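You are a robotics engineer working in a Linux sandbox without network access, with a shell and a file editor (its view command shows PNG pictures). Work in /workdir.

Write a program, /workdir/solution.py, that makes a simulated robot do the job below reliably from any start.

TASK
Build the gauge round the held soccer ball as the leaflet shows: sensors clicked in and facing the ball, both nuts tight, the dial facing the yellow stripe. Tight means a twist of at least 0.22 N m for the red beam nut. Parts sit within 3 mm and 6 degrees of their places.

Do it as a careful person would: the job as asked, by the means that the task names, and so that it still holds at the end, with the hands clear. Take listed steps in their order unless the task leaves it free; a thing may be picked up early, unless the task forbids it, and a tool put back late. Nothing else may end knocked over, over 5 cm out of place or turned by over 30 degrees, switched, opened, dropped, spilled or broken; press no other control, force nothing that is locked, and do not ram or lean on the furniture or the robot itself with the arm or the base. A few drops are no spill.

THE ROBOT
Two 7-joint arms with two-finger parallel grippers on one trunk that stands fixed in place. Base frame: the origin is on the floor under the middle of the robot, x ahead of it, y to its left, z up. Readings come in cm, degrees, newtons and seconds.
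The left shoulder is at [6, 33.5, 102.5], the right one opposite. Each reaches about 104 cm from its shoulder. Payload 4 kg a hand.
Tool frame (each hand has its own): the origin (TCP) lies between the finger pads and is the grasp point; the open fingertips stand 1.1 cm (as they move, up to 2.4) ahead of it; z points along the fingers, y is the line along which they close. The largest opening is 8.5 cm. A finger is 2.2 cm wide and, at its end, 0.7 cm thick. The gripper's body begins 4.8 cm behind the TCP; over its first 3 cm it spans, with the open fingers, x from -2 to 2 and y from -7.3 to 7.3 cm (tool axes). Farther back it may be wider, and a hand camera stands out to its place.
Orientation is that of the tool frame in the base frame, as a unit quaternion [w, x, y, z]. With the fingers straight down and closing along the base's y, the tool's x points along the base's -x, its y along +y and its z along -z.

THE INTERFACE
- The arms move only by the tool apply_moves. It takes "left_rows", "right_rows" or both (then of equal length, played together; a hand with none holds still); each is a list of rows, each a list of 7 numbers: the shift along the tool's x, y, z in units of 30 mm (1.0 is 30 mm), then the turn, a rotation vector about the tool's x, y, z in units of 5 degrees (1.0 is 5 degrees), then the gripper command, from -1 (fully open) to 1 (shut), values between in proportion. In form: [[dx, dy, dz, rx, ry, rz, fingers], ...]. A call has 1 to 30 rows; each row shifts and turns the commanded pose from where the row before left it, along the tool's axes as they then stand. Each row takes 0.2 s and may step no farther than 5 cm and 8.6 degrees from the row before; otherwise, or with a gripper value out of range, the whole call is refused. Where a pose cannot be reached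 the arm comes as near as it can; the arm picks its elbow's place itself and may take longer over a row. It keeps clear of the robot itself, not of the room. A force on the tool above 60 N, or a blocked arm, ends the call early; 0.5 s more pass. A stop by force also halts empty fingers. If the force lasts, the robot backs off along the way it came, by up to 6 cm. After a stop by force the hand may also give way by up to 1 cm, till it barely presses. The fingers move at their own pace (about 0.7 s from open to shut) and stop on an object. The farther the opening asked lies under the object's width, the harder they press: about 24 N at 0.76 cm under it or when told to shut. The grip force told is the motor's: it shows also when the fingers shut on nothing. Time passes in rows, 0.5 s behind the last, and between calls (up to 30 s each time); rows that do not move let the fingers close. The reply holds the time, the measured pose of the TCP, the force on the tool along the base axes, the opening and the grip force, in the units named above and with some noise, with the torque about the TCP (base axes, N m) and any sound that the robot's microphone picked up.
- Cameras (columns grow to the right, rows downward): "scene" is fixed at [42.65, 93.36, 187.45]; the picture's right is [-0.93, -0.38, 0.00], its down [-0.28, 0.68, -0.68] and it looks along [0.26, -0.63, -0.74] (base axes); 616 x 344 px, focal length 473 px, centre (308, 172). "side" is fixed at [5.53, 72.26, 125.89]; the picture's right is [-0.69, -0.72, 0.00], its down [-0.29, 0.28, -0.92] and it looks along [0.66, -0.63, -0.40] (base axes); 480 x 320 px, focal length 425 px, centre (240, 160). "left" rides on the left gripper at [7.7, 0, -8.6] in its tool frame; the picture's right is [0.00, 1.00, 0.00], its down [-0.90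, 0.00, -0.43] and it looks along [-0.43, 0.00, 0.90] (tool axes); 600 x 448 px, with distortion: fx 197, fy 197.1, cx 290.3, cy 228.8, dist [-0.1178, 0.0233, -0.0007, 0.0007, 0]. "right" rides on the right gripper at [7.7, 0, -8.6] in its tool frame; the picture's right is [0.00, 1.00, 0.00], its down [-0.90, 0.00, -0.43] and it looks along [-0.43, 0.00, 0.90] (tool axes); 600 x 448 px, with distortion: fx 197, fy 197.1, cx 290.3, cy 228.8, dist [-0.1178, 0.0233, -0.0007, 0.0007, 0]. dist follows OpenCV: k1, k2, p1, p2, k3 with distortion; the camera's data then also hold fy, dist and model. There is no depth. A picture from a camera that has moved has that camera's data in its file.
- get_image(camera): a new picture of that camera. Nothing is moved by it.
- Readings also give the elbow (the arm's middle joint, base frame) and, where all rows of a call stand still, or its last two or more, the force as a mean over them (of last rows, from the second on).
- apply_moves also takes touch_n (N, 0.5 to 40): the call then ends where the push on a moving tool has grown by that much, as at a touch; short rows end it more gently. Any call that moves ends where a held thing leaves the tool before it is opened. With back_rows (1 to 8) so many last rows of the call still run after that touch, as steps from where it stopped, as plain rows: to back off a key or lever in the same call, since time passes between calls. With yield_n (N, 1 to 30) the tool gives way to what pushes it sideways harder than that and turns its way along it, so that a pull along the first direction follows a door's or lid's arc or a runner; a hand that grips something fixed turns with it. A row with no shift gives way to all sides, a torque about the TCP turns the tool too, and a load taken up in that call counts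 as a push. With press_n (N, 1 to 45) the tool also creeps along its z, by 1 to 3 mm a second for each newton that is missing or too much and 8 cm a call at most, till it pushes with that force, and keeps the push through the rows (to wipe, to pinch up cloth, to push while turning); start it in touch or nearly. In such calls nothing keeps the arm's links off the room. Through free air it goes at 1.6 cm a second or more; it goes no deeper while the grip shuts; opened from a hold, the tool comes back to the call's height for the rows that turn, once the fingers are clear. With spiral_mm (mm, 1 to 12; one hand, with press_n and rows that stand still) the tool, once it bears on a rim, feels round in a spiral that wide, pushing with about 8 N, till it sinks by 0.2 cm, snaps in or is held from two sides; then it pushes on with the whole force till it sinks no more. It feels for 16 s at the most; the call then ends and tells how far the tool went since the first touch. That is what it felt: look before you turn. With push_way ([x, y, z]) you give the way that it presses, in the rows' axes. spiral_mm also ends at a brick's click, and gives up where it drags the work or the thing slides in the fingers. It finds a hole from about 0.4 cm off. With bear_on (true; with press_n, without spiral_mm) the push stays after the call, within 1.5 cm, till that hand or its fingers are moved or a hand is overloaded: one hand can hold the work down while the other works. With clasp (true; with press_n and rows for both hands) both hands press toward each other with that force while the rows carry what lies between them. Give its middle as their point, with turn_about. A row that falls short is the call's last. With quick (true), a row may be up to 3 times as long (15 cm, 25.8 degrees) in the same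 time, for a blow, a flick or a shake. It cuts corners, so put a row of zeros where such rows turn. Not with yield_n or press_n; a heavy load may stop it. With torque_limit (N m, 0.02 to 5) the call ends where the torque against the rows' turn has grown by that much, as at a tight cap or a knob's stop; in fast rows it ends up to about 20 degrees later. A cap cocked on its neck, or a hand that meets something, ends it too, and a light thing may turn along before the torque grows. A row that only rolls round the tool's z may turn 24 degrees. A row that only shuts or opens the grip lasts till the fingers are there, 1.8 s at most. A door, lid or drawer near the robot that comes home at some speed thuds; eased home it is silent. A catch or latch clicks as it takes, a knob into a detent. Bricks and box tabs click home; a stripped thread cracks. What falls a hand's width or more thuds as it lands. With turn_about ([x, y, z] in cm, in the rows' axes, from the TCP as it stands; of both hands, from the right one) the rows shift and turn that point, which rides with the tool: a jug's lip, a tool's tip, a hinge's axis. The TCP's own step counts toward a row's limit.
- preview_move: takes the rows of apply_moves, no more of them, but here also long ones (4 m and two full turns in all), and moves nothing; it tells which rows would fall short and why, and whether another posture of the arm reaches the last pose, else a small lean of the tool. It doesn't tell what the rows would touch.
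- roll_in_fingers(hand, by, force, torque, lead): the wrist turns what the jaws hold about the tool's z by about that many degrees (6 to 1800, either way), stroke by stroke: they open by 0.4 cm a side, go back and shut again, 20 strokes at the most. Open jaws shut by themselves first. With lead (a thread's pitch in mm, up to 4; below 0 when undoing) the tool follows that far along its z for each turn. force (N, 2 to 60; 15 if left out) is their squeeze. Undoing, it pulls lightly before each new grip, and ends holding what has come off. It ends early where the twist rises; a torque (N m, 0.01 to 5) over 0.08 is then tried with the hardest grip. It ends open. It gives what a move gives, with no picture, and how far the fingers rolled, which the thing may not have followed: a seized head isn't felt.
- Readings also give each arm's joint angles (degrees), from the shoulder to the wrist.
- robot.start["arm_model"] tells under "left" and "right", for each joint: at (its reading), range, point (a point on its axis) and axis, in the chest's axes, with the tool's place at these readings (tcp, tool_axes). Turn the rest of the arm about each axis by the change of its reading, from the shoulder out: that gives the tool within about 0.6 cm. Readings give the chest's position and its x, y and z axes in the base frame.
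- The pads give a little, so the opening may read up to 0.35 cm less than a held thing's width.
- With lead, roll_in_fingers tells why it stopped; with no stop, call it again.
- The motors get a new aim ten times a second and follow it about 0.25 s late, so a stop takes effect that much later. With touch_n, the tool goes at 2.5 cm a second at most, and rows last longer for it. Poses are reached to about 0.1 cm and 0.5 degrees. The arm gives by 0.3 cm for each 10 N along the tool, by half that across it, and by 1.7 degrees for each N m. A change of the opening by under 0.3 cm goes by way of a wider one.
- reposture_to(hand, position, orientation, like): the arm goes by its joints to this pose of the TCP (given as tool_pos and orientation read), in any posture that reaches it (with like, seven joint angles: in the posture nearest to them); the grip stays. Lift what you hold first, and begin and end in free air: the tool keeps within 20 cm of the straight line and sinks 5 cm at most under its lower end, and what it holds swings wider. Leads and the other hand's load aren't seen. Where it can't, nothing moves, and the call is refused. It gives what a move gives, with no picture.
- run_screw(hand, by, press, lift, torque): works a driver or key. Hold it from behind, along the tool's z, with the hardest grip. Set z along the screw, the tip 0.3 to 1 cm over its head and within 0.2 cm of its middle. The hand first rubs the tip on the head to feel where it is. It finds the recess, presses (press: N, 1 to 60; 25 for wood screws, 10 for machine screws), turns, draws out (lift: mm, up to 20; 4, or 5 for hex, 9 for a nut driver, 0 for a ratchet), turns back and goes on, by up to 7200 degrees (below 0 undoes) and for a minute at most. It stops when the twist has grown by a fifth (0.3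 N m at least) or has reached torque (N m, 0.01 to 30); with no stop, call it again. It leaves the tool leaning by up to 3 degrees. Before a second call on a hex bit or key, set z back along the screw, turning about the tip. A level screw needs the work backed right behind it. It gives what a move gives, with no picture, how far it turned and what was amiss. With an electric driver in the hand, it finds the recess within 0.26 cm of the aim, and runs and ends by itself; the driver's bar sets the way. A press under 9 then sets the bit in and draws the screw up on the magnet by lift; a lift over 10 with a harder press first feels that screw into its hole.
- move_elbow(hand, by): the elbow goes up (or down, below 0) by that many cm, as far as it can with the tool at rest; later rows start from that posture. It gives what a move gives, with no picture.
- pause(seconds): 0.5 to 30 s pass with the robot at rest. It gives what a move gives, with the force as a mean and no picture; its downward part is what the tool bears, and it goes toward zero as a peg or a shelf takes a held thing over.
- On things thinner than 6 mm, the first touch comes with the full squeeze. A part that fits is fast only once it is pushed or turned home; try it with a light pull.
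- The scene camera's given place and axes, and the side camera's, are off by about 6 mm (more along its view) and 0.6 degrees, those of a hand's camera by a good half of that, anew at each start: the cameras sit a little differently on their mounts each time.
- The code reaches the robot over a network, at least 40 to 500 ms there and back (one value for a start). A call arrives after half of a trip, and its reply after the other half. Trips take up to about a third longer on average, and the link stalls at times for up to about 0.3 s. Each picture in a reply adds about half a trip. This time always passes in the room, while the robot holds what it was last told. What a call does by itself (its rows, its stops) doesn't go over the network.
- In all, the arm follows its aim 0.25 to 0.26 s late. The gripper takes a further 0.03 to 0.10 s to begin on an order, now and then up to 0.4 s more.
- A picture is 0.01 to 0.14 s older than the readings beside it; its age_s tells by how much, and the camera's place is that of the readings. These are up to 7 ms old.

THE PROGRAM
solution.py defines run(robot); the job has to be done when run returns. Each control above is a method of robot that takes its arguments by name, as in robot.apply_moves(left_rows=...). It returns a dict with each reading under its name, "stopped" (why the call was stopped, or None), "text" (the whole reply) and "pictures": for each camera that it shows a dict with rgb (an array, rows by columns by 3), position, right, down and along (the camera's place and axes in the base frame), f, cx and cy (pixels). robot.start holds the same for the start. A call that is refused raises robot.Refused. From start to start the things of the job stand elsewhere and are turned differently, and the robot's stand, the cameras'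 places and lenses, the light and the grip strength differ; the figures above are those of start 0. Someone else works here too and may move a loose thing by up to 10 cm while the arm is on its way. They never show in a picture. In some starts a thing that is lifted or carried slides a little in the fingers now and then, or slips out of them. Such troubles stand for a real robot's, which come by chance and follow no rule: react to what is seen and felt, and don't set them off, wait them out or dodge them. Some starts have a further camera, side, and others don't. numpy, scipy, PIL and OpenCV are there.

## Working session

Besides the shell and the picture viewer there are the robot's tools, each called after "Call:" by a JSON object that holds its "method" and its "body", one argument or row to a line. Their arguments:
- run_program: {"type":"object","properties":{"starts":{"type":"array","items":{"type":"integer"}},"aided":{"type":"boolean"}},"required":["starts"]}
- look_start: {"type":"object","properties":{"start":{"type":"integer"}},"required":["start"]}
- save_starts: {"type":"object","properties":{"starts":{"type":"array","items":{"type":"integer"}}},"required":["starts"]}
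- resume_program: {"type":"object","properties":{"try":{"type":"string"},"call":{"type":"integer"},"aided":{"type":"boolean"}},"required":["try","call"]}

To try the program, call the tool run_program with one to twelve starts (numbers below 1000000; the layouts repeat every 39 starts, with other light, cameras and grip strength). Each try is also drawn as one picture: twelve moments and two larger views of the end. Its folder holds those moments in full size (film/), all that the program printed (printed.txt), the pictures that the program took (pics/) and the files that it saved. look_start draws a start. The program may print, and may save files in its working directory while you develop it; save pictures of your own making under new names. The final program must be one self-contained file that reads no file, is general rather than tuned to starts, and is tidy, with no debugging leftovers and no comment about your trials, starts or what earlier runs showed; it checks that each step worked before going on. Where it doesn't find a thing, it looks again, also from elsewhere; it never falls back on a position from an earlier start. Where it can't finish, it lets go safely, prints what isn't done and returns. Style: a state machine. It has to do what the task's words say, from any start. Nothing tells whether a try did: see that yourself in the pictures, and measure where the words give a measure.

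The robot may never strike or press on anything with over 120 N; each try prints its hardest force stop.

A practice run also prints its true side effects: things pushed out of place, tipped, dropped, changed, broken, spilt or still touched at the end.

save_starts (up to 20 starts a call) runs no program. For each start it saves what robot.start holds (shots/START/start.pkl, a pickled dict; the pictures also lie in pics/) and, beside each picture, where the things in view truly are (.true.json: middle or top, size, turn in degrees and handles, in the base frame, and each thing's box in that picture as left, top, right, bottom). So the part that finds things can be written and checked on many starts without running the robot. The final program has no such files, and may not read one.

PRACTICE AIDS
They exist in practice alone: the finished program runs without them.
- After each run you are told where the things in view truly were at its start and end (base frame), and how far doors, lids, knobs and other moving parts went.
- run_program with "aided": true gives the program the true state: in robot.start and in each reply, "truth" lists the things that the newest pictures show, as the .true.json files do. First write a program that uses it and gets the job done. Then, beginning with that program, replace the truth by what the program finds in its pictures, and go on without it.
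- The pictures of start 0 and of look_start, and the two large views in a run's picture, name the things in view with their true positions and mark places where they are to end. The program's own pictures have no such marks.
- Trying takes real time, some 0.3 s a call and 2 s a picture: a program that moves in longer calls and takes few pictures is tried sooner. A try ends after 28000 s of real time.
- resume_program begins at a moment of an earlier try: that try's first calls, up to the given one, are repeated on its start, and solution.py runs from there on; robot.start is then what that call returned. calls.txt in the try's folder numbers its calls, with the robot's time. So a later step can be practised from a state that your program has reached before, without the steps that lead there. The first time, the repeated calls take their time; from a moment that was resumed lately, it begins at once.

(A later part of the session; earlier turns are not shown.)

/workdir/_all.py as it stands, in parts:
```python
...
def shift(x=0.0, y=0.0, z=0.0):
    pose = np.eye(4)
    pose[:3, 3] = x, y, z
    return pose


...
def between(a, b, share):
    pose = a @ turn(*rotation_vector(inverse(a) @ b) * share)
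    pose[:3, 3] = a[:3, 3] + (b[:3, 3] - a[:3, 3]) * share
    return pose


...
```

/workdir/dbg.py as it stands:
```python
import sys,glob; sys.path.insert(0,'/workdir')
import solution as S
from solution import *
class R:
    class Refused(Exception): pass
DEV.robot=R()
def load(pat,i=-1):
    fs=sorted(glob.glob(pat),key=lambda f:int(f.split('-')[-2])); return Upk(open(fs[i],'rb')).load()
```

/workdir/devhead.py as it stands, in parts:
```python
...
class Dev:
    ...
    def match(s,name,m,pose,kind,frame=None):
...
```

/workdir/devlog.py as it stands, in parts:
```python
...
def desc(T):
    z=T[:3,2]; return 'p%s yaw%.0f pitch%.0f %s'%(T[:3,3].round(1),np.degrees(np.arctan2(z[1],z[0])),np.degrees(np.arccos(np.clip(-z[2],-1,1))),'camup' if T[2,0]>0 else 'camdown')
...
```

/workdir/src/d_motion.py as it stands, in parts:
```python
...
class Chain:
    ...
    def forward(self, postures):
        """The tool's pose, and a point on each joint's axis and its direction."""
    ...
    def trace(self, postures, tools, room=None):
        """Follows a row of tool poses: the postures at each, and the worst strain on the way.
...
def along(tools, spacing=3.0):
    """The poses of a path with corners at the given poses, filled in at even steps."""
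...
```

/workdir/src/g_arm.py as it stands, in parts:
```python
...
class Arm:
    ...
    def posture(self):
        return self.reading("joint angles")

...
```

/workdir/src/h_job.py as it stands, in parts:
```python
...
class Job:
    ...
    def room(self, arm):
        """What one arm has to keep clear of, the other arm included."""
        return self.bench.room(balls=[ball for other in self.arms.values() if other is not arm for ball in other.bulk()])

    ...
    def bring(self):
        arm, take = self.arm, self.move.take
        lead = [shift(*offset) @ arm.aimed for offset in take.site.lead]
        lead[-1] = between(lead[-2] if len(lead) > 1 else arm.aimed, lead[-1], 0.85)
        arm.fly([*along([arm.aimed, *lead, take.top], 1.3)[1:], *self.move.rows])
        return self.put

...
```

Call:
{"method": "run_program", "body": {
  "starts": [0,1,2,3,4,5,6,7],
  "aided": true
}}

```text
start 0: the program ran to its end; ended at 2288 s after 869 calls; force stops 0; side effects: none; picture: runs/019_start0/film.png
truly, at the start (base frame, cm): profile post middle [73.0, 17.1, 75.5], turned -82.0 degrees; square spacer middle [83.0, -36.9, 77.0], turned -119.0 degrees; sensor carrier middle [68.0, -40.7, 75.3], turned -87.0 degrees; profile post middle [69.0, 26.9, 75.5], turned -89.0 degrees; square spacer middle [81.5, -43.5, 77.0], turned -100.0 degrees; sensor carrier middle [70.0, -55.1, 75.3], turned -115.0 degrees; gauge beam middle [72.7, 34.2, 74.8], turned 4.0 degrees; gauge bush middle [58.8, -3.8, 75.2], turned -112.0 degrees; dial gauge middle [57.2, -49.9, 80.4], turned -94.0 degrees; distance sensor middle [58.1, -37.8, 79.3], turned -94.0 degrees; red beam nut middle [54.3, 12.2, 74.9], turned -88.0 degrees; distance sensor middle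 [57.7, -43.3, 79.3], turned -94.0 degrees; red beam nut middle [55.6, -29.2, 74.9], turned -75.0 degrees; soccer ball middle [71.8, -9.8, 90.1], turned 150.0 degrees
truly, at the end (base frame, cm): profile post middle [71.8, -27.3, 90.5], turned -91.0 degrees; square spacer middle [71.8, 7.7, 83.2], turned 180.0 degrees; sensor carrier middle [71.8, -25.5, 87.5], turned 89.0 degrees; profile post middle [71.8, 7.7, 90.5], turned -90.0 degrees; square spacer middle [71.8, -27.3, 83.2], turned -90.0 degrees; sensor carrier middle [71.8, 5.9, 87.5], turned -90.0 degrees; gauge beam middle [71.8, -9.8, 103.8], turned -90.0 degrees; gauge bush middle [71.8, -9.7, 104.4], turned -117.0 degrees; dial gauge middle [71.8, -9.8, 107.0], turned -90.0 degrees; distance sensor middle [71.8, -22.9, 89.8], turned 90.0 degrees; red beam nut middle [71.8, 7.7, 105.5], turned -175.0 degrees; distance sensor middle [71.8, 3.3, 89.8], turned -91.0 degrees; red beam nut middle [71.8, -27.3, 105.5], turned -164.0 degrees; gauge block middle [57.7, -43.8, 76.1], turned -94.0 degrees
right carrier: the right arm finds no way to its next place
right carrier: the right arm finds no way to its next place
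right carrier: there is no way to take it to its place
right sensor: it is not to be seen where it was left
left sensor: it is not to be seen where it was left
dial: it is not to be seen where it was left
dial: the part is not to be seen
dial: something has been moved
dial: something has been moved
dial: something has been moved
dial: something has been moved
dial: something has been moved
Not done: dial

start 1: the program ran to its end; ended at 615 s after 236 calls; force stops 0; side effects: frame carrier1 is still touched; picture: runs/019_start1/film.png
truly, at the start (base frame, cm): profile post middle [71.8, 17.3, 75.5], turned -83.0 degrees; square spacer middle [84.4, -35.1, 77.0], turned -103.0 degrees; sensor carrier middle [64.2, -37.4, 75.3], turned -90.0 degrees; profile post middle [70.9, 23.9, 75.5], turned -90.0 degrees; square spacer middle [70.2, -41.5, 77.0], turned -92.0 degrees; sensor carrier middle [69.1, -54.5, 75.3], turned -102.0 degrees; gauge beam middle [75.9, 30.3, 74.8], turned -2.0 degrees; gauge bush middle [55.4, -8.0, 75.2], turned -106.0 degrees; dial gauge middle [56.5, -49.3, 80.4], turned -93.0 degrees; distance sensor middle [57.0, -37.2, 79.3], turned -93.0 degrees; red beam nut middle [58.7, 10.1, 74.9], turned -84.0 degrees; distance sensor middle [56.8, -42.7, 79.3], turned -93.0 degrees; red beam nut middle [58.5, -29.2, 74.9], turned -73.0 degrees; soccer ball middle [71.8, -9.8, 90.1], turned 150.0 degrees; gauge block middle [56.7, -43.2, 76.1], turned -93.0 degrees
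truly, at the end (base frame, cm): profile post middle [71.8, -27.3, 90.5], turned -90.0 degrees; square spacer middle [71.8, 7.7, 83.2], turned -90.0 degrees; sensor carrier middle [64.2, -37.4, 75.3], turned -90.0 degrees; profile post middle [71.8, 7.7, 90.5], turned 180.0 degrees; square spacer middle [71.8, -27.3, 83.2], turned -90.0 degrees; sensor carrier middle [71.3, -25.9, 111.9], turned 37.0 degrees; gauge beam middle [75.9, 30.3, 74.8], turned -2.0 degrees; gauge bush middle [55.4, -8.0, 75.2], turned -106.0 degrees; dial gauge middle [56.5, -49.3, 80.4], turned -93.0 degrees; distance sensor middle [57.0, -37.2, 79.3], turned -93.0 degrees; red beam nut middle [58.7, 10.1, 74.9], turned -84.0 degrees; distance sensor middle [56.8, -42.7, 79.3], turned -93.0 degrees; red beam nut middle [58.5, -29.2, 74.9], turned -73.0 degrees; soccer ball middle [71.8, -9.8, 90.1], turned 150.0 degrees; gauge block middle [56.7, -43.2, 76.1], turned -93.0 degrees
left post: stopped in row 16 (left hand): the held thing left the tool; the commanded pose is now the measured one
right carrier: stopped in row 4 (right hand): the arm was blocked (upper arm on something outside); the commanded pose is now the measured one
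right carrier: the right arm finds no way to its next place
right carrier: the right arm finds no way to its next place
right carrier: the right arm finds no way to its next place
right carrier: the right arm finds no way to its next place
right carrier: the right arm finds no way to its next place
right carrier: the right arm finds no way to its next place
right carrier: the right arm finds no way to its next place
right carrier: the right arm finds no way to its next place
letting go: the right arm finds no way to its next place
parking: the right arm finds no way to its next place
Not done: right carrier, left carrier, right sensor, left sensor, beam, right nut, left nut, bush, dial

start 2: the program ran to its end; ended at 528 s after 183 calls; force stops 0; side effects: frame carrier0 is still touched; frame carrier0 does not stay where it was left; picture: runs/019_start2/film.png
truly, at the start (base frame, cm): profile post middle [73.9, 16.7, 75.5], turned -100.0 degrees; square spacer middle [87.7, -32.1, 77.0], turned -96.0 degrees; sensor carrier middle [68.1, -38.5, 75.3], turned -84.0 degrees; profile post middle [69.6, 26.0, 75.5], turned -95.0 degrees; square spacer middle [86.1, -40.3, 77.0], turned -113.0 degrees; sensor carrier middle [74.4, -54.0, 75.3], turned -80.0 degrees; gauge beam middle [72.0, 35.9, 74.8], turned -3.0 degrees; gauge bush middle [59.4, 3.1, 75.2], turned -105.0 degrees; dial gauge middle [56.3, -54.7, 80.4], turned -94.0 degrees; distance sensor middle [57.0, -42.7, 79.3], turned -94.0 degrees; red beam nut middle [58.3, 9.2, 74.9], turned -90.0 degrees; distance sensor middle [56.7, -48.2, 79.3], turned -94.0 degrees; red beam nut middle [58.0, -31.9, 74.9], turned -126.0 degrees; soccer ball middle [71.8, -9.8, 90.1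], turned 150.0 degrees
truly, at the end (base frame, cm): profile post middle [71.8, -27.3, 90.5], turned -90.0 degrees; square spacer middle [71.8, 7.8, 83.2], turned -90.0 degrees; sensor carrier middle [71.4, -27.9, 114.0], turned 34.0 degrees; profile post middle [71.8, 7.7, 90.5], turned -90.0 degrees; square spacer middle [71.8, -27.3, 83.2], turned -90.0 degrees; sensor carrier middle [74.4, -54.0, 75.3], turned -80.0 degrees; gauge beam middle [72.0, 35.9, 74.8], turned -3.0 degrees; gauge bush middle [59.4, 3.1, 75.2], turned -105.0 degrees; dial gauge middle [56.3, -54.7, 80.4], turned -94.0 degrees; distance sensor middle [57.0, -42.7, 79.3], turned -94.0 degrees; red beam nut middle [58.3, 9.2, 74.9], turned -90.0 degrees; distance sensor middle [56.7, -48.2, 79.3], turned -94.0 degrees; red beam nut middle [58.0, -31.9, 74.9], turned -126.0 degrees; soccer ball middle [71.8, -9.8, 90.1], turned 150.0 degrees
right carrier: stopped in row 3 (right hand): the arm was blocked (upper arm on something outside); the commanded pose is now the measured one
right carrier: the right arm finds no way to its next place
right carrier: the right arm finds no way to its next place
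right carrier: the right arm finds no way to its next place
right carrier: the right arm finds no way to its next place
right carrier: the right arm finds no way to its next place
right carrier: the right arm finds no way to its next place
right carrier: the right arm finds no way to its next place
right carrier: the right arm finds no way to its next place
letting go: the right arm finds no way to its next place
parking: the right arm finds no way to its next place
Not done: right carrier, left carrier, right sensor, left sensor, beam, right nut, left nut, bush, dial

start 3: the program ran to its end; ended at 480 s after 205 calls; force stops 0; side effects: frame carrier1 is still touched; picture: runs/019_start3/film.png
truly, at the start (base frame, cm): profile post middle [74.6, 19.1, 75.5], turned -86.0 degrees; square spacer middle [80.2, -34.3, 77.0], turned -60.0 degrees; sensor carrier middle [67.0, -38.3, 75.3], turned -93.0 degrees; profile post middle [73.1, 24.9, 75.5], turned -90.0 degrees; square spacer middle [87.7, -34.0, 77.0], turned -121.0 degrees; sensor carrier middle [66.3, -49.9, 75.3], turned -90.0 degrees; gauge beam middle [76.9, 32.2, 74.8], turned -4.0 degrees; gauge bush middle [56.3, 3.7, 75.2], turned -108.0 degrees; dial gauge middle [58.1, -48.2, 80.4], turned -84.0 degrees; distance sensor middle [56.8, -36.2, 79.3], turned -84.0 degrees; red beam nut middle [56.2, 11.0, 74.9], turned -111.0 degrees; distance sensor middle [57.4, -41.7, 79.3], turned -84.0 degrees; red beam nut middle [58.3, -28.8, 74.9], turned -90.0 degrees; soccer ball middle [71.8, -9.8, 90.1], turned 150.0 degrees; gauge block middle [57.4, -42.2, 76.1], turned -84.0 degrees
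truly, at the end (base frame, cm): profile post middle [71.8, -27.3, 90.5], turned -90.0 degrees; sensor carrier middle [67.0, -38.3, 75.3], turned -93.0 degrees; profile post middle [71.8, 7.7, 90.5], turned 180.0 degrees; square spacer middle [71.9, 7.7, 83.2], turned 180.0 degrees; sensor carrier middle [75.7, -20.7, 119.1], turned 44.0 degrees; gauge beam middle [76.9, 32.2, 74.8], turned -4.0 degrees; gauge bush middle [56.3, 3.7, 75.2], turned -108.0 degrees; dial gauge middle [58.1, -48.2, 80.4], turned -84.0 degrees; distance sensor middle [56.8, -36.2, 79.3], turned -84.0 degrees; red beam nut middle [56.2, 11.0, 74.9], turned -111.0 degrees; distance sensor middle [57.4, -41.7, 79.3], turned -84.0 degrees; red beam nut middle [58.3, -28.8, 74.9], turned -90.0 degrees; soccer ball middle [71.8, -9.8, 90.1], turned 150.0 degrees
right post: stopped in row 9 (left hand): the held thing left the tool; the commanded pose is now the measured one
right carrier: stopped in row 9 (right hand): the arm was blocked (upper arm on something outside); the commanded pose is now the measured one
right carrier: the right arm finds no way to its next place
right carrier: the right arm finds no way to its next place
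right carrier: there is no place to put it
right carrier: there is no place to put it
right carrier: there is no place to put it
right carrier: there is no place to put it
right carrier: there is no place to put it
right carrier: there is no place to put it
letting go: there is no place to put it
parking: the right arm finds no way to its next place
Not done: right carrier, left carrier, right sensor, left sensor, beam, right nut, left nut, bush, dial

start 4: the program ran to its end; ended at 448 s after 163 calls; force stops 0; side effects: frame carrier0 is still touched; picture: runs/019_start4/film.png
truly, at the start (base frame, cm): profile post middle [73.8, 17.4, 75.5], turned -85.0 degrees; square spacer middle [82.7, -32.1, 77.0], turned -57.0 degrees; sensor carrier middle [66.2, -38.6, 75.3], turned -84.0 degrees; profile post middle [74.2, 25.7, 75.5], turned -89.0 degrees; square spacer middle [81.0, -47.6, 77.0], turned -97.0 degrees; sensor carrier middle [64.3, -54.9, 75.3], turned -110.0 degrees; gauge beam middle [76.2, 32.3, 74.8], turned 5.0 degrees; gauge bush middle [58.5, -9.9, 75.2], turned -122.0 degrees; dial gauge middle [55.6, -53.8, 80.4], turned -90.0 degrees; distance sensor middle [55.5, -41.7, 79.3], turned -90.0 degrees; red beam nut middle [58.1, 10.1, 74.9], turned -97.0 degrees; distance sensor middle [55.5, -47.2, 79.3], turned -90.0 degrees; red beam nut middle [57.2, -33.9, 74.9], turned -77.0 degrees; soccer ball middle [71.8, -9.8, 90.1], turned 150.0 degrees; gauge block middle [55.5, -47.7, 76.1], turned -90.0 degrees
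truly, at the end (base frame, cm): profile post middle [71.8, -27.3, 90.5], turned -90.0 degrees; square spacer middle [71.8, 7.6, 83.2], turned -90.0 degrees; sensor carrier middle [70.7, -19.1, 110.5], turned 46.0 degrees; profile post middle [71.8, 7.7, 90.5], turned -90.0 degrees; square spacer middle [71.8, -27.3, 83.2], turned -90.0 degrees; sensor carrier middle [64.3, -54.9, 75.3], turned -110.0 degrees; gauge beam middle [76.2, 32.3, 74.8], turned 5.0 degrees; gauge bush middle [58.5, -9.9, 75.2], turned -122.0 degrees; dial gauge middle [55.6, -53.8, 80.4], turned -90.0 degrees; distance sensor middle [55.5, -41.7, 79.3], turned -90.0 degrees; red beam nut middle [58.1, 10.1, 74.9], turned -97.0 degrees; distance sensor middle [55.5, -47.2, 79.3], turned -90.0 degrees; red beam nut middle [57.2, -33.9, 74.9], turned -77.0 degrees; soccer ball middle [71.8, -9.8, 90.1], turned 150.0 degrees
right carrier: stopped in row 4 (right hand): the arm was blocked (upper arm on something outside); the commanded pose is now the measured one
right carrier: the right arm finds no way to its next place
right carrier: the right arm finds no way to its next place
right carrier: the right arm finds no way to its next place
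right carrier: the right arm finds no way to its next place
right carrier: the right arm finds no way to its next place
right carrier: the right arm finds no way to its next place
right carrier: the right arm finds no way to its next place
right carrier: the right arm finds no way to its next place
letting go: the right arm finds no way to its next place
parking: the right arm finds no way to its next place
Not done: right carrier, left carrier, right sensor, left sensor, beam, right nut, left nut, bush, dial

start 5: the program ran to its end; ended at 492 s after 173 calls; force stops 0; side effects: frame carrier1 is still touched; picture: runs/019_start5/film.png
truly, at the start (base frame, cm): profile post middle [70.8, 19.6, 75.5], turned -87.0 degrees; square spacer middle [78.0, -39.1, 77.0], turned -73.0 degrees; sensor carrier middle [67.4, -38.0, 75.3], turned -101.0 degrees; profile post middle [73.1, 24.9, 75.5], turned -90.0 degrees; square spacer middle [74.1, -45.4, 77.0], turned -82.0 degrees; sensor carrier middle [75.2, -55.3, 75.3], turned -64.0 degrees; gauge beam middle [72.5, 29.8, 74.8], turned 0.0 degrees; gauge bush middle [61.6, 1.7, 75.2], turned -93.0 degrees; dial gauge middle [59.6, -52.4, 80.4], turned -90.0 degrees; distance sensor middle [59.6, -40.3, 79.3], turned -90.0 degrees; red beam nut middle [58.7, 12.0, 74.9], turned -75.0 degrees; distance sensor middle [59.6, -45.8, 79.3], turned -90.0 degrees; red beam nut middle [60.6, -31.2, 74.9], turned -81.0 degrees; soccer ball middle [71.8, -9.8, 90.1], turned 150.0 degrees
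truly, at the end (base frame, cm): profile post middle [71.8, -27.3, 90.5], turned -90.0 degrees; square spacer middle [71.9, -27.3, 83.2], turned -90.0 degrees; sensor carrier middle [67.4, -38.0, 75.3], turned -101.0 degrees; profile post middle [71.8, 7.7, 90.5], turned -90.0 degrees; square spacer middle [71.8, 7.7, 83.2], turned -90.0 degrees; sensor carrier middle [71.6, -28.8, 112.9], turned 34.0 degrees; gauge beam middle [72.5, 29.8, 74.8], turned 0.0 degrees; gauge bush middle [61.6, 1.7, 75.2], turned -93.0 degrees; dial gauge middle [59.6, -52.4, 80.4], turned -90.0 degrees; distance sensor middle [59.6, -40.3, 79.3], turned -90.0 degrees; red beam nut middle [58.7, 12.0, 74.9], turned -75.0 degrees; distance sensor middle [59.6, -45.8, 79.3], turned -90.0 degrees; red beam nut middle [60.6, -31.2, 74.9], turned -81.0 degrees; soccer ball middle [71.8, -9.8, 90.1], turned 150.0 degrees; gauge block middle [59.6, -46.3, 76.1], turned -90.0 degrees
right carrier: stopped in row 6 (right hand): the arm was blocked (upper arm on something outside); the commanded pose is now the measured one
right carrier: the right arm finds no way to its next place
right carrier: the right arm finds no way to its next place
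right carrier: the right arm finds no way to its next place
right carrier: the right arm finds no way to its next place
right carrier: the right arm finds no way to its next place
right carrier: the right arm finds no way to its next place
right carrier: the right arm finds no way to its next place
right carrier: the right arm finds no way to its next place
letting go: the right arm finds no way to its next place
parking: the right arm finds no way to its next place
Not done: right carrier, left carrier, right sensor, left sensor, beam, right nut, left nut, bush, dial

start 6: the program ran to its end; ended at 2306 s after 874 calls; force stops 0; side effects: none; picture: runs/019_start6/film.png
truly, at the start (base frame, cm): profile post middle [80.8, 16.8, 75.5], turned -88.0 degrees; square spacer middle [78.0, -37.9, 77.0], turned -105.0 degrees; sensor carrier middle [67.9, -40.1, 75.3], turned -87.0 degrees; profile post middle [69.5, 24.5, 75.5], turned -85.0 degrees; square spacer middle [75.2, -45.4, 77.0], turned -64.0 degrees; sensor carrier middle [66.8, -54.9, 75.3], turned -85.0 degrees; gauge beam middle [77.2, 31.4, 74.8], turned 1.0 degrees; gauge bush middle [55.1, -10.8, 75.2], turned -130.0 degrees; dial gauge middle [56.7, -53.6, 80.4], turned -97.0 degrees; distance sensor middle [58.1, -41.6, 79.3], turned -97.0 degrees; red beam nut middle [60.7, 13.5, 74.9], turned -82.0 degrees; distance sensor middle [57.5, -47.0, 79.3], turned -97.0 degrees; red beam nut middle [57.3, -30.9, 74.9], turned -75.0 degrees; soccer ball middle [71.8, -9.8, 90.1], turned 150.0 degrees
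truly, at the end (base frame, cm): profile post middle [71.8, 7.7, 90.5], turned -90.0 degrees; square spacer middle [71.8, 7.7, 83.2], turned 180.0 degrees; sensor carrier middle [71.8, 5.9, 87.5], turned -90.0 degrees; profile post middle [71.8, -27.3, 90.5], turned -90.0 degrees; square spacer middle [71.8, -27.3, 83.2], turned -90.0 degrees; sensor carrier middle [71.8, -25.5, 87.5], turned 90.0 degrees; gauge beam middle [71.8, -9.8, 103.8], turned -90.0 degrees; gauge bush middle [55.1, -10.8, 75.2], turned -130.0 degrees; dial gauge middle [56.8, -53.6, 80.4], turned -97.0 degrees; distance sensor middle [71.8, -22.9, 89.8], turned 91.0 degrees; red beam nut middle [62.0, -26.0, 74.9], turned 10.0 degrees; distance sensor middle [71.8, 3.3, 89.8], turned -91.0 degrees; red beam nut middle [71.8, -27.3, 105.5], turned -94.0 degrees; gauge block middle [57.4, -47.5, 76.1], turned -97.0 degrees
left spacer: it does not sit as it should
left spacer: it lies otherwise than planned for
left spacer: the left arm finds no way to its next place
left spacer: the right arm finds no way to its next place
left spacer: it lies otherwise than planned for
left carrier: it is not between the fingers
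right nut: it has left its stud
right nut: it does not go into its place
right nut: it does not go into its place
right nut: it does not go into its place
right nut: it does not go into its place
right nut: it does not go into its place
right nut: it does not go into its place
right nut: it does not go into its place
right nut: it does not go into its place
Not done: right nut, left nut, bush, dial

start 7: the program ran to its end; ended at 515 s after 172 calls; force stops 0; side effects: frame carrier1 is still touched; picture: runs/019_start7/film.png
truly, at the start (base frame, cm): profile post middle [76.5, 16.0, 75.5], turned -98.0 degrees; square spacer middle [78.2, -37.6, 77.0], turned -116.0 degrees; sensor carrier middle [66.2, -37.8, 75.3], turned -110.0 degrees; profile post middle [77.6, 25.5, 75.5], turned -92.0 degrees; square spacer middle [81.4, -46.5, 77.0], turned -60.0 degrees; sensor carrier middle [66.4, -54.8, 75.3], turned -92.0 degrees; gauge beam middle [77.4, 36.4, 74.8], turned -4.0 degrees; gauge bush middle [59.1, -2.4, 75.2], turned -58.0 degrees; dial gauge middle [57.2, -52.0, 80.4], turned -92.0 degrees; distance sensor middle [57.7, -39.9, 79.3], turned -92.0 degrees; red beam nut middle [56.0, 12.1, 74.9], turned -86.0 degrees; distance sensor middle [57.4, -45.4, 79.3], turned -92.0 degrees; red beam nut middle [58.3, -30.5, 74.9], turned -104.0 degrees; soccer ball middle [71.8, -9.8, 90.1], turned 150.0 degrees; gauge block middle [57.4, -45.9, 76.1], turned -92.0 degrees
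truly, at the end (base frame, cm): profile post middle [71.8, -27.3, 90.5], turned -90.0 degrees; square spacer middle [71.8, 7.7, 83.2], turned -180.0 degrees; sensor carrier middle [66.2, -37.8, 75.3], turned -110.0 degrees; profile post middle [71.8, 7.7, 90.5], turned -90.0 degrees; sensor carrier middle [72.5, -25.9, 118.1], turned 38.0 degrees; gauge beam middle [77.4, 36.4, 74.8], turned -4.0 degrees; gauge bush middle [59.1, -2.4, 75.2], turned -58.0 degrees; dial gauge middle [57.2, -52.0, 80.4], turned -92.0 degrees; distance sensor middle [57.7, -39.9, 79.3], turned -92.0 degrees; red beam nut middle [56.0, 12.1, 74.9], turned -86.0 degrees; distance sensor middle [57.4, -45.4, 79.3], turned -92.0 degrees; red beam nut middle [58.3, -30.5, 74.9], turned -104.0 degrees; soccer ball middle [71.8, -9.8, 90.1], turned 150.0 degrees
left spacer: it does not sit as it should
left spacer: the left arm finds no way to its next place
left spacer: the right arm finds no way to its next place
left spacer: it lies otherwise than planned for
right carrier: stopped in row 5 (right hand): the arm was blocked (upper arm on something outside); the commanded pose is now the measured one
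right carrier: the right arm finds no way to its next place
right carrier: the right arm finds no way to its next place
right carrier: the right arm finds no way to its next place
right carrier: the right arm finds no way to its next place
right carrier: the right arm finds no way to its next place
right carrier: the right arm finds no way to its next place
right carrier: the right arm finds no way to its next place
right carrier: the right arm finds no way to its next place
letting go: the right arm finds no way to its next place
parking: the right arm finds no way to its next place
Not done: right carrier, left carrier, right sensor, left sensor, beam, right nut, left nut, bush, dial
```

```bash
cd /workdir; for s in 1 2 3 4 5 7; do f=runs/019_start$s/log.txt; n=$(grep -n -m1 "was blocked" $f | cut -d: -f1); grep "^plan" <(head -$n $f) | tail -1; sed -n "$((n-4)),$((n))p" $f | grep "#" | cut -c1-190; done
```

```text
plan True 0 right 4.79 0.86 p[ 56.3 -18.   76.7] yaw-31 pitch70 camup 6.20 -> p[ 71.7 -27.9  88.9] yaw90 pitch70 camup 6.20
  #222 t527.1 r apply1 {'touch_n': 6} p[ 56.27 -17.87  76.7 ] F[0.4, -0.2, 0.7] T[0.03, 0.03, 0.01] w6.19/0.0 J[64, 69, 19, 113, -86, -53, -2]  
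  #223 t529.1 r apply1  p[ 56.27 -17.89  76.7 ] F[-0.18, 0.15, 0.02] T[0.01, 0.02, -0.02] w4.4/32.0 J[64, 69, 19, 113, -86, -53, -2]  
  #224 t536.4 r apply30  p[ 69.04 -27.77 114.12] F[1.0, 0.0, -1.5] T[0.06, -0.01, 0.06] w4.4/32.1 J[-60, 37, -74, 106, 51, -3, -12]  
  #225 t537.8 r apply15  p[ 69.31 -27.16 114.  ] F[-3.1, 4.5, 5.9] T[-0.44, 0.33, -0.47] w4.4/31.8 J[-62, 56, -90, 100, 57, 15, 0] stopped in row 4 (right hand): the arm was blocked (upper a
plan True 0 right 4.66 0.83 p[ 56.4 -25.1  76.7] yaw-30 pitch70 camup 6.20 -> p[ 71.7 -27.7  88.9] yaw90 pitch70 camup 6.20
  #172 t446.9 r apply1  p[ 56.31 -25.17  76.72] F[-0.24, 0.03, 1.12] T[0.02, 0.07, 0.02] w4.4/40.8 J[56, 70, 19, 123, -69, -56, -18]  
  #173 t453.9 r apply30  p[ 69.21 -30.23 114.22] F[0.9, -1.7, -1.4] T[0.06, -0.03, 0.15] w4.4/40.5 J[-64, 42, -79, 105, 62, 2, -18]  
  #174 t455.1 r apply15  p[ 69.35 -29.48 114.83] F[-0.8, 2.8, 3.6] T[-0.34, 0.22, -0.27] w4.4/40.6 J[-64, 54, -91, 100, 63, 15, -7] stopped in row 3 (right hand): the arm was blocked (upper 
plan True 1 right 4.98 1.00 p[ 56.4 -18.1  77. ] yaw-30 pitch80 camup 6.20 -> p[ 71.8 -27.8  89.2] yaw90 pitch80 camup 6.20
  #193 t434.6 r apply1 {'touch_n': 6} p[ 56.27 -18.03  77.03] F[0.5, 0.6, -0.7] T[-0.02, -0.01, 0.01] w6.21/0.1 J[55, 74, 5, 110, -83, -76, -4]  
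  #194 t436.3 r apply1  p[ 56.28 -18.03  77.06] F[0.17, 0.19, 0.38] T[0.05, 0.01, -0.02] w4.43/30.6 J[55, 74, 5, 110, -83, -76, -4]  
  #195 t442.9 r apply30  p[ 73.99 -20.46 115.35] F[0.2, 0.0, -0.2] T[-0.01, 0.03, 0.02] w4.43/30.6 J[-14, 24, -29, 110, -4, -32, 15]  
  #196 t445.1 r apply19  p[ 72.81 -21.89 114.8 ] F[-3.4, 10.4, 12.8] T[-0.84, 0.84, -0.93] w4.43/30.8 J[-54, 64, -89, 97, 62, 5, 4] stopped in row 9 (right hand): the arm was blocked (upper 
plan True 0 right 4.63 0.86 p[ 56.5 -25.1  76.7] yaw-30 pitch70 camup 6.20 -> p[ 71.7 -27.8  88.9] yaw90 pitch70 camup 6.20
  #151 t355.0 r apply1 {'touch_n': 6} p[ 56.45 -25.07  76.84] F[-0.4, -0.5, 0.7] T[0.02, -0.02, -0.01] w6.21/0.1 J[56, 69, 18, 122, -71, -56, -16]  
  #152 t356.5 r apply1  p[ 56.45 -25.11  76.84] F[0.02, 0.28, 0.21] T[0.01, 0.01, 0.03] w4.4/20.8 J[56, 69, 18, 122, -70, -56, -16]  
  #153 t363.4 r apply30  p[ 68.6  -20.63 111.61] F[0.8, 0.2, -0.2] T[0.02, 0.01, -0.02] w4.4/20.4 J[-54, 48, -79, 104, 56, 3, -6]  
  #154 t364.7 r apply13  p[ 68.93 -20.86 112.14] F[-0.1, -0.4, 0.2] T[-0.03, 0.01, -0.07] w4.4/21.1 J[-55, 62, -93, 98, 54, 20, 9] stopped in row 4 (right hand): the arm was blocked (upper a
plan True 0 right 4.89 1.44 p[ 56.1 -18.   76.7] yaw-30 pitch70 camup 6.20 -> p[ 71.8 -27.8  89. ] yaw90 pitch70 camup 6.20
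  #161 t396.1 r apply2 {'touch_n': 6} p[ 56.02 -18.01  76.7 ] F[-0.5, -0.1, 0.5] T[0.02, 0.0, 0.01] w6.2/0.1 J[64, 69, 19, 114, -85, -53, -3]  
  #162 t398.4 r apply1  p[ 56.02 -18.03  76.73] F[-0.07, 0.17, 0.57] T[-0.02, 0.05, 0.05] w4.4/21.9 J[64, 69, 19, 114, -85, -53, -4]  
  #163 t405.6 r apply30  p[ 69.36 -29.93 114.42] F[-1.4, -0.6, -0.4] T[0.04, 0.01, -0.02] w4.4/21.5 J[-51, 24, -55, 110, 37, -12, -13]  
  #164 t407.4 r apply18  p[ 69.57 -29.94 114.65] F[-1.7, 3.0, 3.8] T[-0.38, 0.34, -0.35] w4.4/21.9 J[-64, 54, -90, 100, 57, 14, -1] stopped in row 6 (right hand): the arm was blocked (upper 
plan True 0 right 4.66 0.86 p[ 56.6 -18.1  76.7] yaw-30 pitch70 camup 6.20 -> p[ 71.7 -27.7  88.9] yaw90 pitch70 camup 6.20
  #161 t425.7 r apply1  p[ 56.59 -18.01  76.64] F[0.02, 0.06, -0.08] T[0.0, 0.0, -0.02] w4.39/24.9 J[62, 69, 18, 113, -85, -54, -2]  
  #162 t433.2 r apply30  p[ 70.91 -29.94 115.34] F[-0.2, -0.4, -0.3] T[-0.01, 0.05, 0.01] w4.39/25.2 J[-54, 29, -61, 105, 55, -8, -25]  
  #163 t434.7 r apply17  p[ 70.91 -29.58 114.72] F[0.6, 2.8, 2.7] T[-0.19, 0.18, -0.2] w4.39/25.5 J[-62, 55, -91, 98, 66, 16, -10] stopped in row 5 (right hand): the arm was blocked (upper a
```

View /workdir/runs/019_start2/film.png

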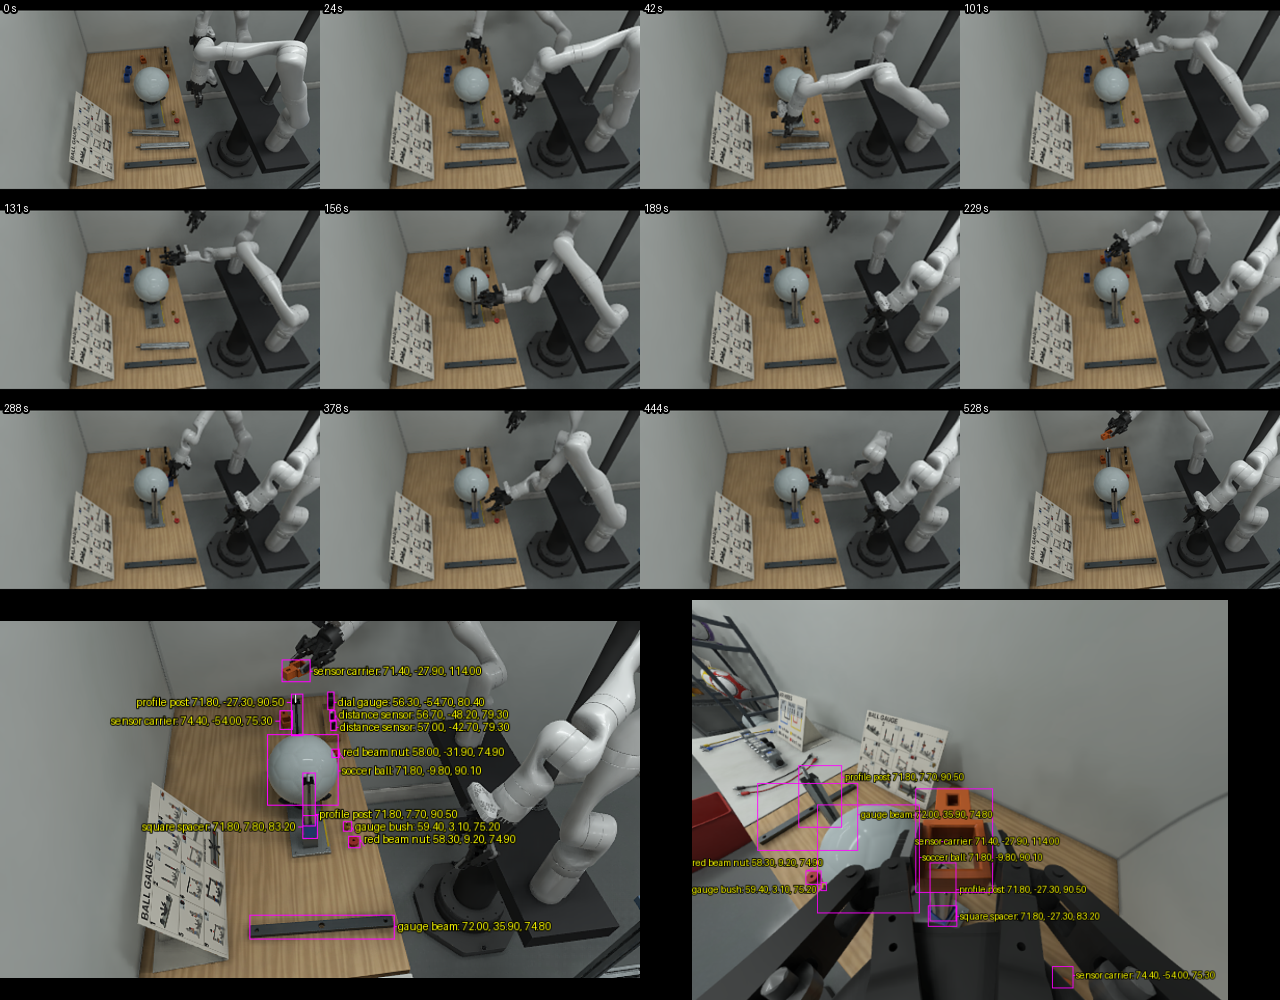

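```bash
cd /workdir && sed -n 170,176p runs/019_start2/calls.txt | cut -c1-400; cat > x1.py <<'E'
from dbg import *
job=load('runs/019_start2/st_172-*bring.pkl')
m=job.move; arm=m.arm; c=arm.chain; take=m.take
lead = [shift(*offset) @ arm.aimed for offset in take.site.lead]
lead[-1] = between(lead[-2] if len(lead) > 1 else arm.aimed, lead[-1], 0.85)
rows=[*along([arm.aimed, *lead, take.top], 1.3)[1:], *m.rows]
tr,w=c.trace(arm.posture[None],rows,job.bench.room()); print(w)
for i in range(0,len(rows),2): print(i+1,tr[i,0].round(),c.forward(tr[i])[1][0,3].round(1),desc(rows[i]))
print(c.forward(np.array([[-64, 54, -91, 100, 63, 15, -7.],[-64, 42, -79, 105, 62, 2, -18]]))[1][:,3])
E
export OPENBLAS_NUM_THREADS=1; python3 x1.py; grep -h "posture off" runs/019_*/log.txt | head -40
```

```text
170 444.1 s apply_moves
171 444.3 s get_image
172 446.9 s apply_moves
173 453.9 s apply_moves
174 455.1 s apply_moves
175 455.3 s get_image
176 466.1 s get_image
[0.72]
1 [ 56.  68.  19. 124. -69. -56. -17.] [ 28.1  -0.7 118. ] p[ 56.4 -25.1  77.8] yaw-29 pitch70 camup
3 [ 57.  65.  20. 125. -69. -55. -15.] [ 27.4  -1.4 120.3] p[ 56.4 -25.1  79.9] yaw-29 pitch70 camup
5 [ 57.  62.  21. 126. -70. -54. -12.] [ 26.7  -2.1 122.2] p[ 56.4 -25.1  81.7] yaw-30 pitch70 camup
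7 [ 57.  55.  24. 121. -81. -50.   3.] [ 25.6  -4.4 126.4] p[ 58.2 -26.4  86.2] yaw-36 pitch70 camup
9 [ 55.  50.  26. 114. -94. -50.  20.] [ 25.1  -6.9 129.4] p[ 60.1 -27.8  90.6] yaw-43 pitch70 camup
11 [  52.   45.   26.  107. -105.  -53.   36.] [ 25.1  -9.6 131.8] p[ 62.  -29.3  95.4] yaw-49 pitch70 camup
13 [ 51.  37.  29. 112. -93. -48.  36.] [ 22.4 -13.6 136. ] p[ 63.3 -30.5 100.4] yaw-41 pitch70 camup
15 [ 49.  28.  31. 116. -83. -42.  38.] [ 19.8 -18.  139.3] p[ 64.5 -31.6 105. ] yaw-33 pitch70 camup
17 [ 46.  20.  32. 117. -73. -34.  42.] [ 16.7 -23.  142. ] p[ 65.8 -32.8 110. ] yaw-25 pitch70 camup
19 [ 41.  15.  32. 117. -60. -27.  39.] [ 14.9 -26.2 143.1] p[ 66.6 -33.1 112.4] yaw-18 pitch70 camup
21 [ 30.  12.  25. 119. -35. -22.  22.] [ 14.3 -28.9 143.5] p[ 67.1 -32.6 112.8] yaw-10 pitch70 camup
23 [ 12.  11.  11. 119.  -3. -20.   0.] [ 14.3 -31.9 143.7] p[ 67.6 -32.  113.1] yaw-1 pitch70 camup
25 [ -9.  12.  -6. 116.  30. -21. -23.] [ 14.6 -34.9 143.6] p[ 68.  -31.5 113.5] yaw8 pitch70 camup
27 [-24.  15. -17. 113.  58. -25. -42.] [ 15.5 -37.7 143.2] p[ 68.5 -30.9 113.8] yaw16 pitch70 camup
29 [-31.  18. -20. 108.  78. -32. -56.] [ 16.8 -40.  142.5] p[ 69.  -30.3 114.1] yaw25 pitch70 camup
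31 [-33.  21. -20. 103.  90. -39. -63.] [ 18.4 -41.6 141.8] p[ 69.4 -29.9 114.4] yaw32 pitch70 camup
33 [-34.  26. -20.  95. 100. -47. -68.] [ 20.7 -43.6 140.5] p[ 69.8 -29.4 114.5] yaw40 pitch70 camup
35 [-34.  31. -19.  88. 108. -56. -70.] [ 23.6 -45.6 138.6] p[ 70.1 -29.1 113.7] yaw49 pitch70 camup
37 [-34.  37. -19.  79. 114. -65. -72.] [ 26.7 -47.4 136.2] p[ 70.5 -28.8 112.9] yaw57 pitch70 camup
39 [-32.  43. -19.  69. 119. -74. -74.] [ 30.  -48.7 133.2] p[ 70.8 -28.5 112.1] yaw66 pitch70 camup
41 [-30.  50. -19.  56. 124. -83. -77.] [ 33.6 -49.5 129.6] p[ 71.1 -28.2 111.3] yaw74 pitch70 camup
43 [-27.  58. -19.  41. 127. -94. -81.] [ 37.5 -49.6 124.9] p[ 71.4 -27.9 110.5] yaw83 pitch70 camup
45 [ -23.   67.  -20.   22.  128. -106.  -87.] [ 41.3 -48.7 119. ] p[ 71.7 -27.7 109.8] yaw90 pitch70 camup
[[ 19.68 -63.76 127.75]
 [ 17.18 -58.33 134.19]]
  posture off [ 53.  41.  -1. 110. -95. -32.  49.] [ 57.  41.   5. 110. -97. -28.  51.]
  posture off [  12.   23.   38.  133. -106.   24.  116.] [  19.   26.   48.  133. -104.   29.  114.]
  posture off [  60.   36.   44.  102.  146.  -33. -171.] [  64.   37.   50.  102.  140.  -35. -165.]
  posture off [  53.   68.  -20.   70.   73.   90. -143.] [  63.   66.    1.   70.   57.   79. -137.]
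  posture off [-57.  27. -40. 119.  33.  13. -10.] [-61.  30. -47. 118.  47.  15. -23.]
  posture off [-111.   20. -129.  106.   20.   66.  -12.] [-104.   23. -127.  106.   24.   67.  -17.]
  posture off [10. 10. 10. 98. -2. 52.  0.] [17. 10. 18. 98. -4. 52.  2.]
  posture off [ 23.  23. -19. 111.  43.  35. -72.] [ 32.  22.  -6. 111.  34.  32. -65.]
  posture off [-55.  -8. -28. 112. -18.  54.  35.] [-47.  -8. -22. 112. -16.  53.  33.]
  posture off [-35.  68.  -7.  81. -51.  94. 152.] [-39.  69. -14.  81. -46.  90. 148.]
  posture off [ 31.  24.  31. 102. -16.  43.   7.] [ 42.  28.  49. 102. -29.  47.  18.]
  posture off [  9.  27. -38. 110.  54.  41. -81.] [ 17.  24. -27. 110.  47.  38. -76.]
  posture off [-21.  -8.   0. 113. -11.  52.  27.] [-10.  -8.  10. 112.  -9.  52.  25.]
  posture off [ 27.  23. -14. 111.  39.  33. -69.] [ 37.  22.  -0. 111.  31.  30. -62.]
  posture off [  74.   58.  -11.   76.   80.   70. -129.] [  92.   59.   24.   78.   53.   51. -120.]
  posture off [ 31. -13.  43. 114.   5.  51.  10.] [ 11. -10.  28. 113.  -4.  51.  19.]
  posture off [-24.  31. -49. 100.  38.  50. -41.] [-20.  29. -42.  99.  32.  48. -36.]
  posture off [-119.   18. -123.  113.   20.   53.  -11.] [-112.   21. -120.  113.   26.   54.  -16.]
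  posture off [ -50.  -10.  -30.  113.  163.  -53. -153.] [ -57.  -11.  -35.  113.  161.  -54. -151.]
  posture off [-18.  37.  -5. 129.  12. -35.   0.] [-22.  37. -11. 129.   7. -35.   6.]
  posture off [ 105.   73.   67.  118.   22.   -8. -103.] [ 97.  63.  52. 118. -58. -15. -17.]
  posture off [  -4.  -22.  -13.  119. -168.  -24.  161.] [   3.  -21.   -9.  118. -160.  -25.  153.]
  posture off [  -0.   69.  -12.   19. -165.  -73.  -11.] [  -2.   70.  -29.   19. -148.  -74.  -14.]
  posture off [-80. -11. -47. 112. -25.  56.  43.] [-72. -10. -42. 112. -22.  55.  39.]
  posture off [ -3.  52.  16. 112.  15. -45. -19.] [-13.  51.   1. 112.   8. -43.  -4.]
  posture off [-74. -10. -43. 112. -24.  56.  41.] [-66.  -9. -37. 111. -20.  55.  37.]
  posture off [-81. -11. -47. 112. -26.  57.  43.] [-73. -10. -42. 112. -23.  56.  40.]
  posture off [143.  33. 169. 133. -42.  38.  49.] [130.  35. 165. 134. -51.  46.  60.]
  posture off [140.  44. 142. 114. 150. -55.   6.] [105.  64. 158. 114. 120. -91.  38.]
  posture off [-23. -11. -19. 105.  -5.  65.   5.] [ -8. -11.  -8. 106.  -2.  65.   1.]
  posture off [ 116.   40.  156.  128.  133.  -56. -131.] [ 104.   45.  155.  128.  126.  -66. -123.]
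  posture off [   8.   23.   38.  132. -104.   24.  114.] [  15.   26.   49.  132. -102.   30.  112.]
  posture off [-15.  36.   8. 109. -55.  42. 121.] [-20.  36.   0. 109. -51.  39. 117.]
  posture off [-15.  51.   5.  59. -45.  53.  75.] [-21.  52.  -8.  58. -32.  50.  69.]
  posture off [-82. -11. -48. 112. -26.  57.  44.] [-74. -10. -42. 112. -24.  56.  40.]
  posture off [   7.  -29.    0.  132. -168.  -27.  165.] [  30.  -30.   11.  133. -141.  -33.  137.]
  posture off [ -34.  -10.  -17.  114.  168.  -52. -158.] [ -41.  -10.  -22.  113.  166.  -53. -156.]
```

```bash
cd /workdir && cat > t27.py <<'E'
from dbg import *
import re,pickle
data=[]
for run in sorted(glob.glob('runs/019_start*')):
    J={}
    for l in open(run+'/log.txt'):
        m=re.match(r'\s+#(\d+) t\S+ (\w) apply(\d+).*J\[(.*?)\](.*)',l)
        if m: J[int(m[1])]=(int(m[3]),np.array(eval(m[4]),float),m[5].strip())
    for f in glob.glob(run+'/st_*bring.pkl'):
        n=int(re.findall(r'st_(\d+)',f)[0])
        job=load(f); m=job.move; arm=m.arm; take=m.take
        lead = [shift(*offset) @ arm.aimed for offset in take.site.lead]
        lead[-1] = between(lead[-2] if len(lead) > 1 else arm.aimed, lead[-1], 0.85)
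        rows=[*along([arm.aimed, *lead, take.top], 1.3)[1:], *m.rows]
        q=arm.posture; k=0
        while k<len(rows):
            n+=1; c,e,st=J[n]
            if 'stopped' in st: break
            data.append(dict(chain=arm.chain,q=q,rows=np.array(rows[k:k+c]),end=e,name=f'{run[-6:]} {n} {job.step.name} {arm.hand}',start=arm.aimed if k==0 else rows[k-1])); q=e; k+=c
pickle.dump(data,open('ik.pkl','wb'))
for d in data:
    p=d['chain'].trace(d['q'][None],d['rows'])[0][:,0]
    if np.abs(p[-1]-d['end']).max()>5: print(d['name'],len(d['rows']),d['q'].round().astype(int),p[-1].round().astype(int),d['end'].astype(int),'minj6',np.abs(p[:,5]).min().round(),'minj2',np.abs(p[:,1]).min().round())
print(len(data))
E
export OPENBLAS_NUM_THREADS=1; python3 t27.py
```

```text
start0 367 beam left 30 [ -25   66  -38  113  160   54 -136] [   7   63  -39   22  163  -78 -110] [   9   62  -25   22  150  -79 -108] minj6 3.0 minj2 41.0
start0 274 left carrier left 30 [  57   70  -16   77  101   63 -138] [-12  58 -45  41 158 -75 -99] [-11  57 -37  42 151 -76 -96] minj6 0.0 minj2 43.0
start1 224 right carrier right 30 [ 64  69  19 113 -86 -53  -2] [-39  21 -34 107  81 -27 -55] [-60  37 -74 106  51  -3 -12] minj6 14.0 minj2 9.0
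start2 173 right carrier right 30 [ 56  70  19 123 -69 -56 -18] [-32  19 -20 106  83 -34 -59] [-64  42 -79 105  62   2 -18] minj6 20.0 minj2 11.0
start3 195 right carrier right 30 [ 55  74   5 110 -83 -76  -4] [ -1  22 -13 110   4 -31   2] [-14  24 -29 110  -4 -32  15] minj6 31.0 minj2 22.0
start4 153 right carrier right 30 [ 56  69  18 122 -70 -56 -16] [-27  24 -25 105  83 -35 -53] [-54  48 -79 104  56   3  -6] minj6 25.0 minj2 16.0
start5 90 right spacer right 20 [ -13   53    5   97 -118   32  142] [ 39  17  42  94 -21  24  12] [ 50  21  60  94 -39  28  26] minj6 18.0 minj2 15.0
start5 163 right carrier right 30 [ 64  69  19 114 -85 -53  -4] [-38  18 -36 110  58 -19 -38] [-51  24 -55 110  37 -12 -13] minj6 16.0 minj2 12.0
start6 91 right spacer right 20 [ -15   56   21   92 -102   52  132] [ 47  19  53  95 -32  25  21] [ 51  21  60  94 -39  28  26] minj6 24.0 minj2 17.0
start6 113 left spacer right 30 [-17  81  29  29 103 -91 113] [ 74  49  78  65 141 -48 -13] [ 74  55  88  64 129 -53  -7] minj6 21.0 minj2 17.0
start7 47 right post left 30 [ -2  70 -46  53  51  63 -30] [  59   69  -13   64  117   78 -132] [  62   68   -7   65  113   75 -134] minj6 31.0 minj2 29.0
start7 91 right spacer right 20 [-16  63  20  74 -91  53 119] [ 52  21  61  95 -39  27  27] [ 56  24  69  95 -48  31  33] minj6 21.0 minj2 19.0
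start7 162 right carrier right 30 [ 62  69  18 113 -85 -54  -2] [-44  22 -43 105  74 -17 -50] [-54  29 -61 105  55  -8 -25] minj6 13.0 minj2 13.0
start7 112 left spacer right 30 [-13  74  30  50  98 -81 118] [ 73  42  71  77 138 -37   4] [ 75  45  77  77 131 -40   7] minj6 24.0 minj2 18.0
104
```

```bash
cd /workdir && cat > t28.py <<'E'
from dbg import *
import pickle
from scipy.optimize import least_squares
data=pickle.load(open('ik.pkl','rb'))
def sim(ds,w,rounds=3,sub=1,k=0,damp=.5,rot=30):
    out=[]
    for hand in ('left','right'):
        D=[d for d in ds if d['name'].endswith(hand)]
        for d in D:
            c=d['chain']; q=d['q'][None].copy()
            for tool in d['rows']:
                for _ in range(rounds):
                    now,points,axes=c.forward(q)
                    twist=np.cross(now[:,:3,:3],tool[:3,:3],axis=-2).sum(-1)/2
                    miss=np.c_[tool[:3,3]-now[:,:3,3],rot*twist]
                    S_=np.concatenate([np.cross(axes,now[:,None,:3,3]-points),rot*axes],2)[0]*w[:,None]
                    q=q+np.degrees(w*(S_@np.linalg.solve(S_.T@S_+damp*np.eye(6),miss[0])))
            out.append(q[0]-d['end'])
    return np.array(out)
e=sim(data,np.ones(7),2); big=[d for d,x in zip([d for h in('left','right') for d in data if d['name'].endswith(h)],e) if np.abs(x).max()>2.5]
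print(len(big))
r=least_squares(lambda p:sim(big,np.r_[np.exp(p),1],2).ravel(),np.zeros(6),loss='soft_l1',f_scale=3,diff_step=None,max_nfev=12,x_scale=.1)
print(np.exp(r.x)); print(np.abs(sim(big,np.ones(7),2)).max(1).round()); print(np.abs(r.fun.reshape(-1,7)).max(1).round())
E
export OPENBLAS_NUM_THREADS=1; time python3 t28.py
```

```text
18
[1.95 1.54 0.77 0.92 0.87 0.65]
[14.  8.  3.  6.  4. 43.  3. 59.  3. 16. 54. 18. 25.  7. 12.  9. 25.  7.]
[12.  2.  2.  5. 20.  6.  5. 19.  3.  1. 34. 12.  2.  4.  1.  1. 16.  6.]
real	0m47.588s
user	0m47.303s
sys	0m0.158s
```

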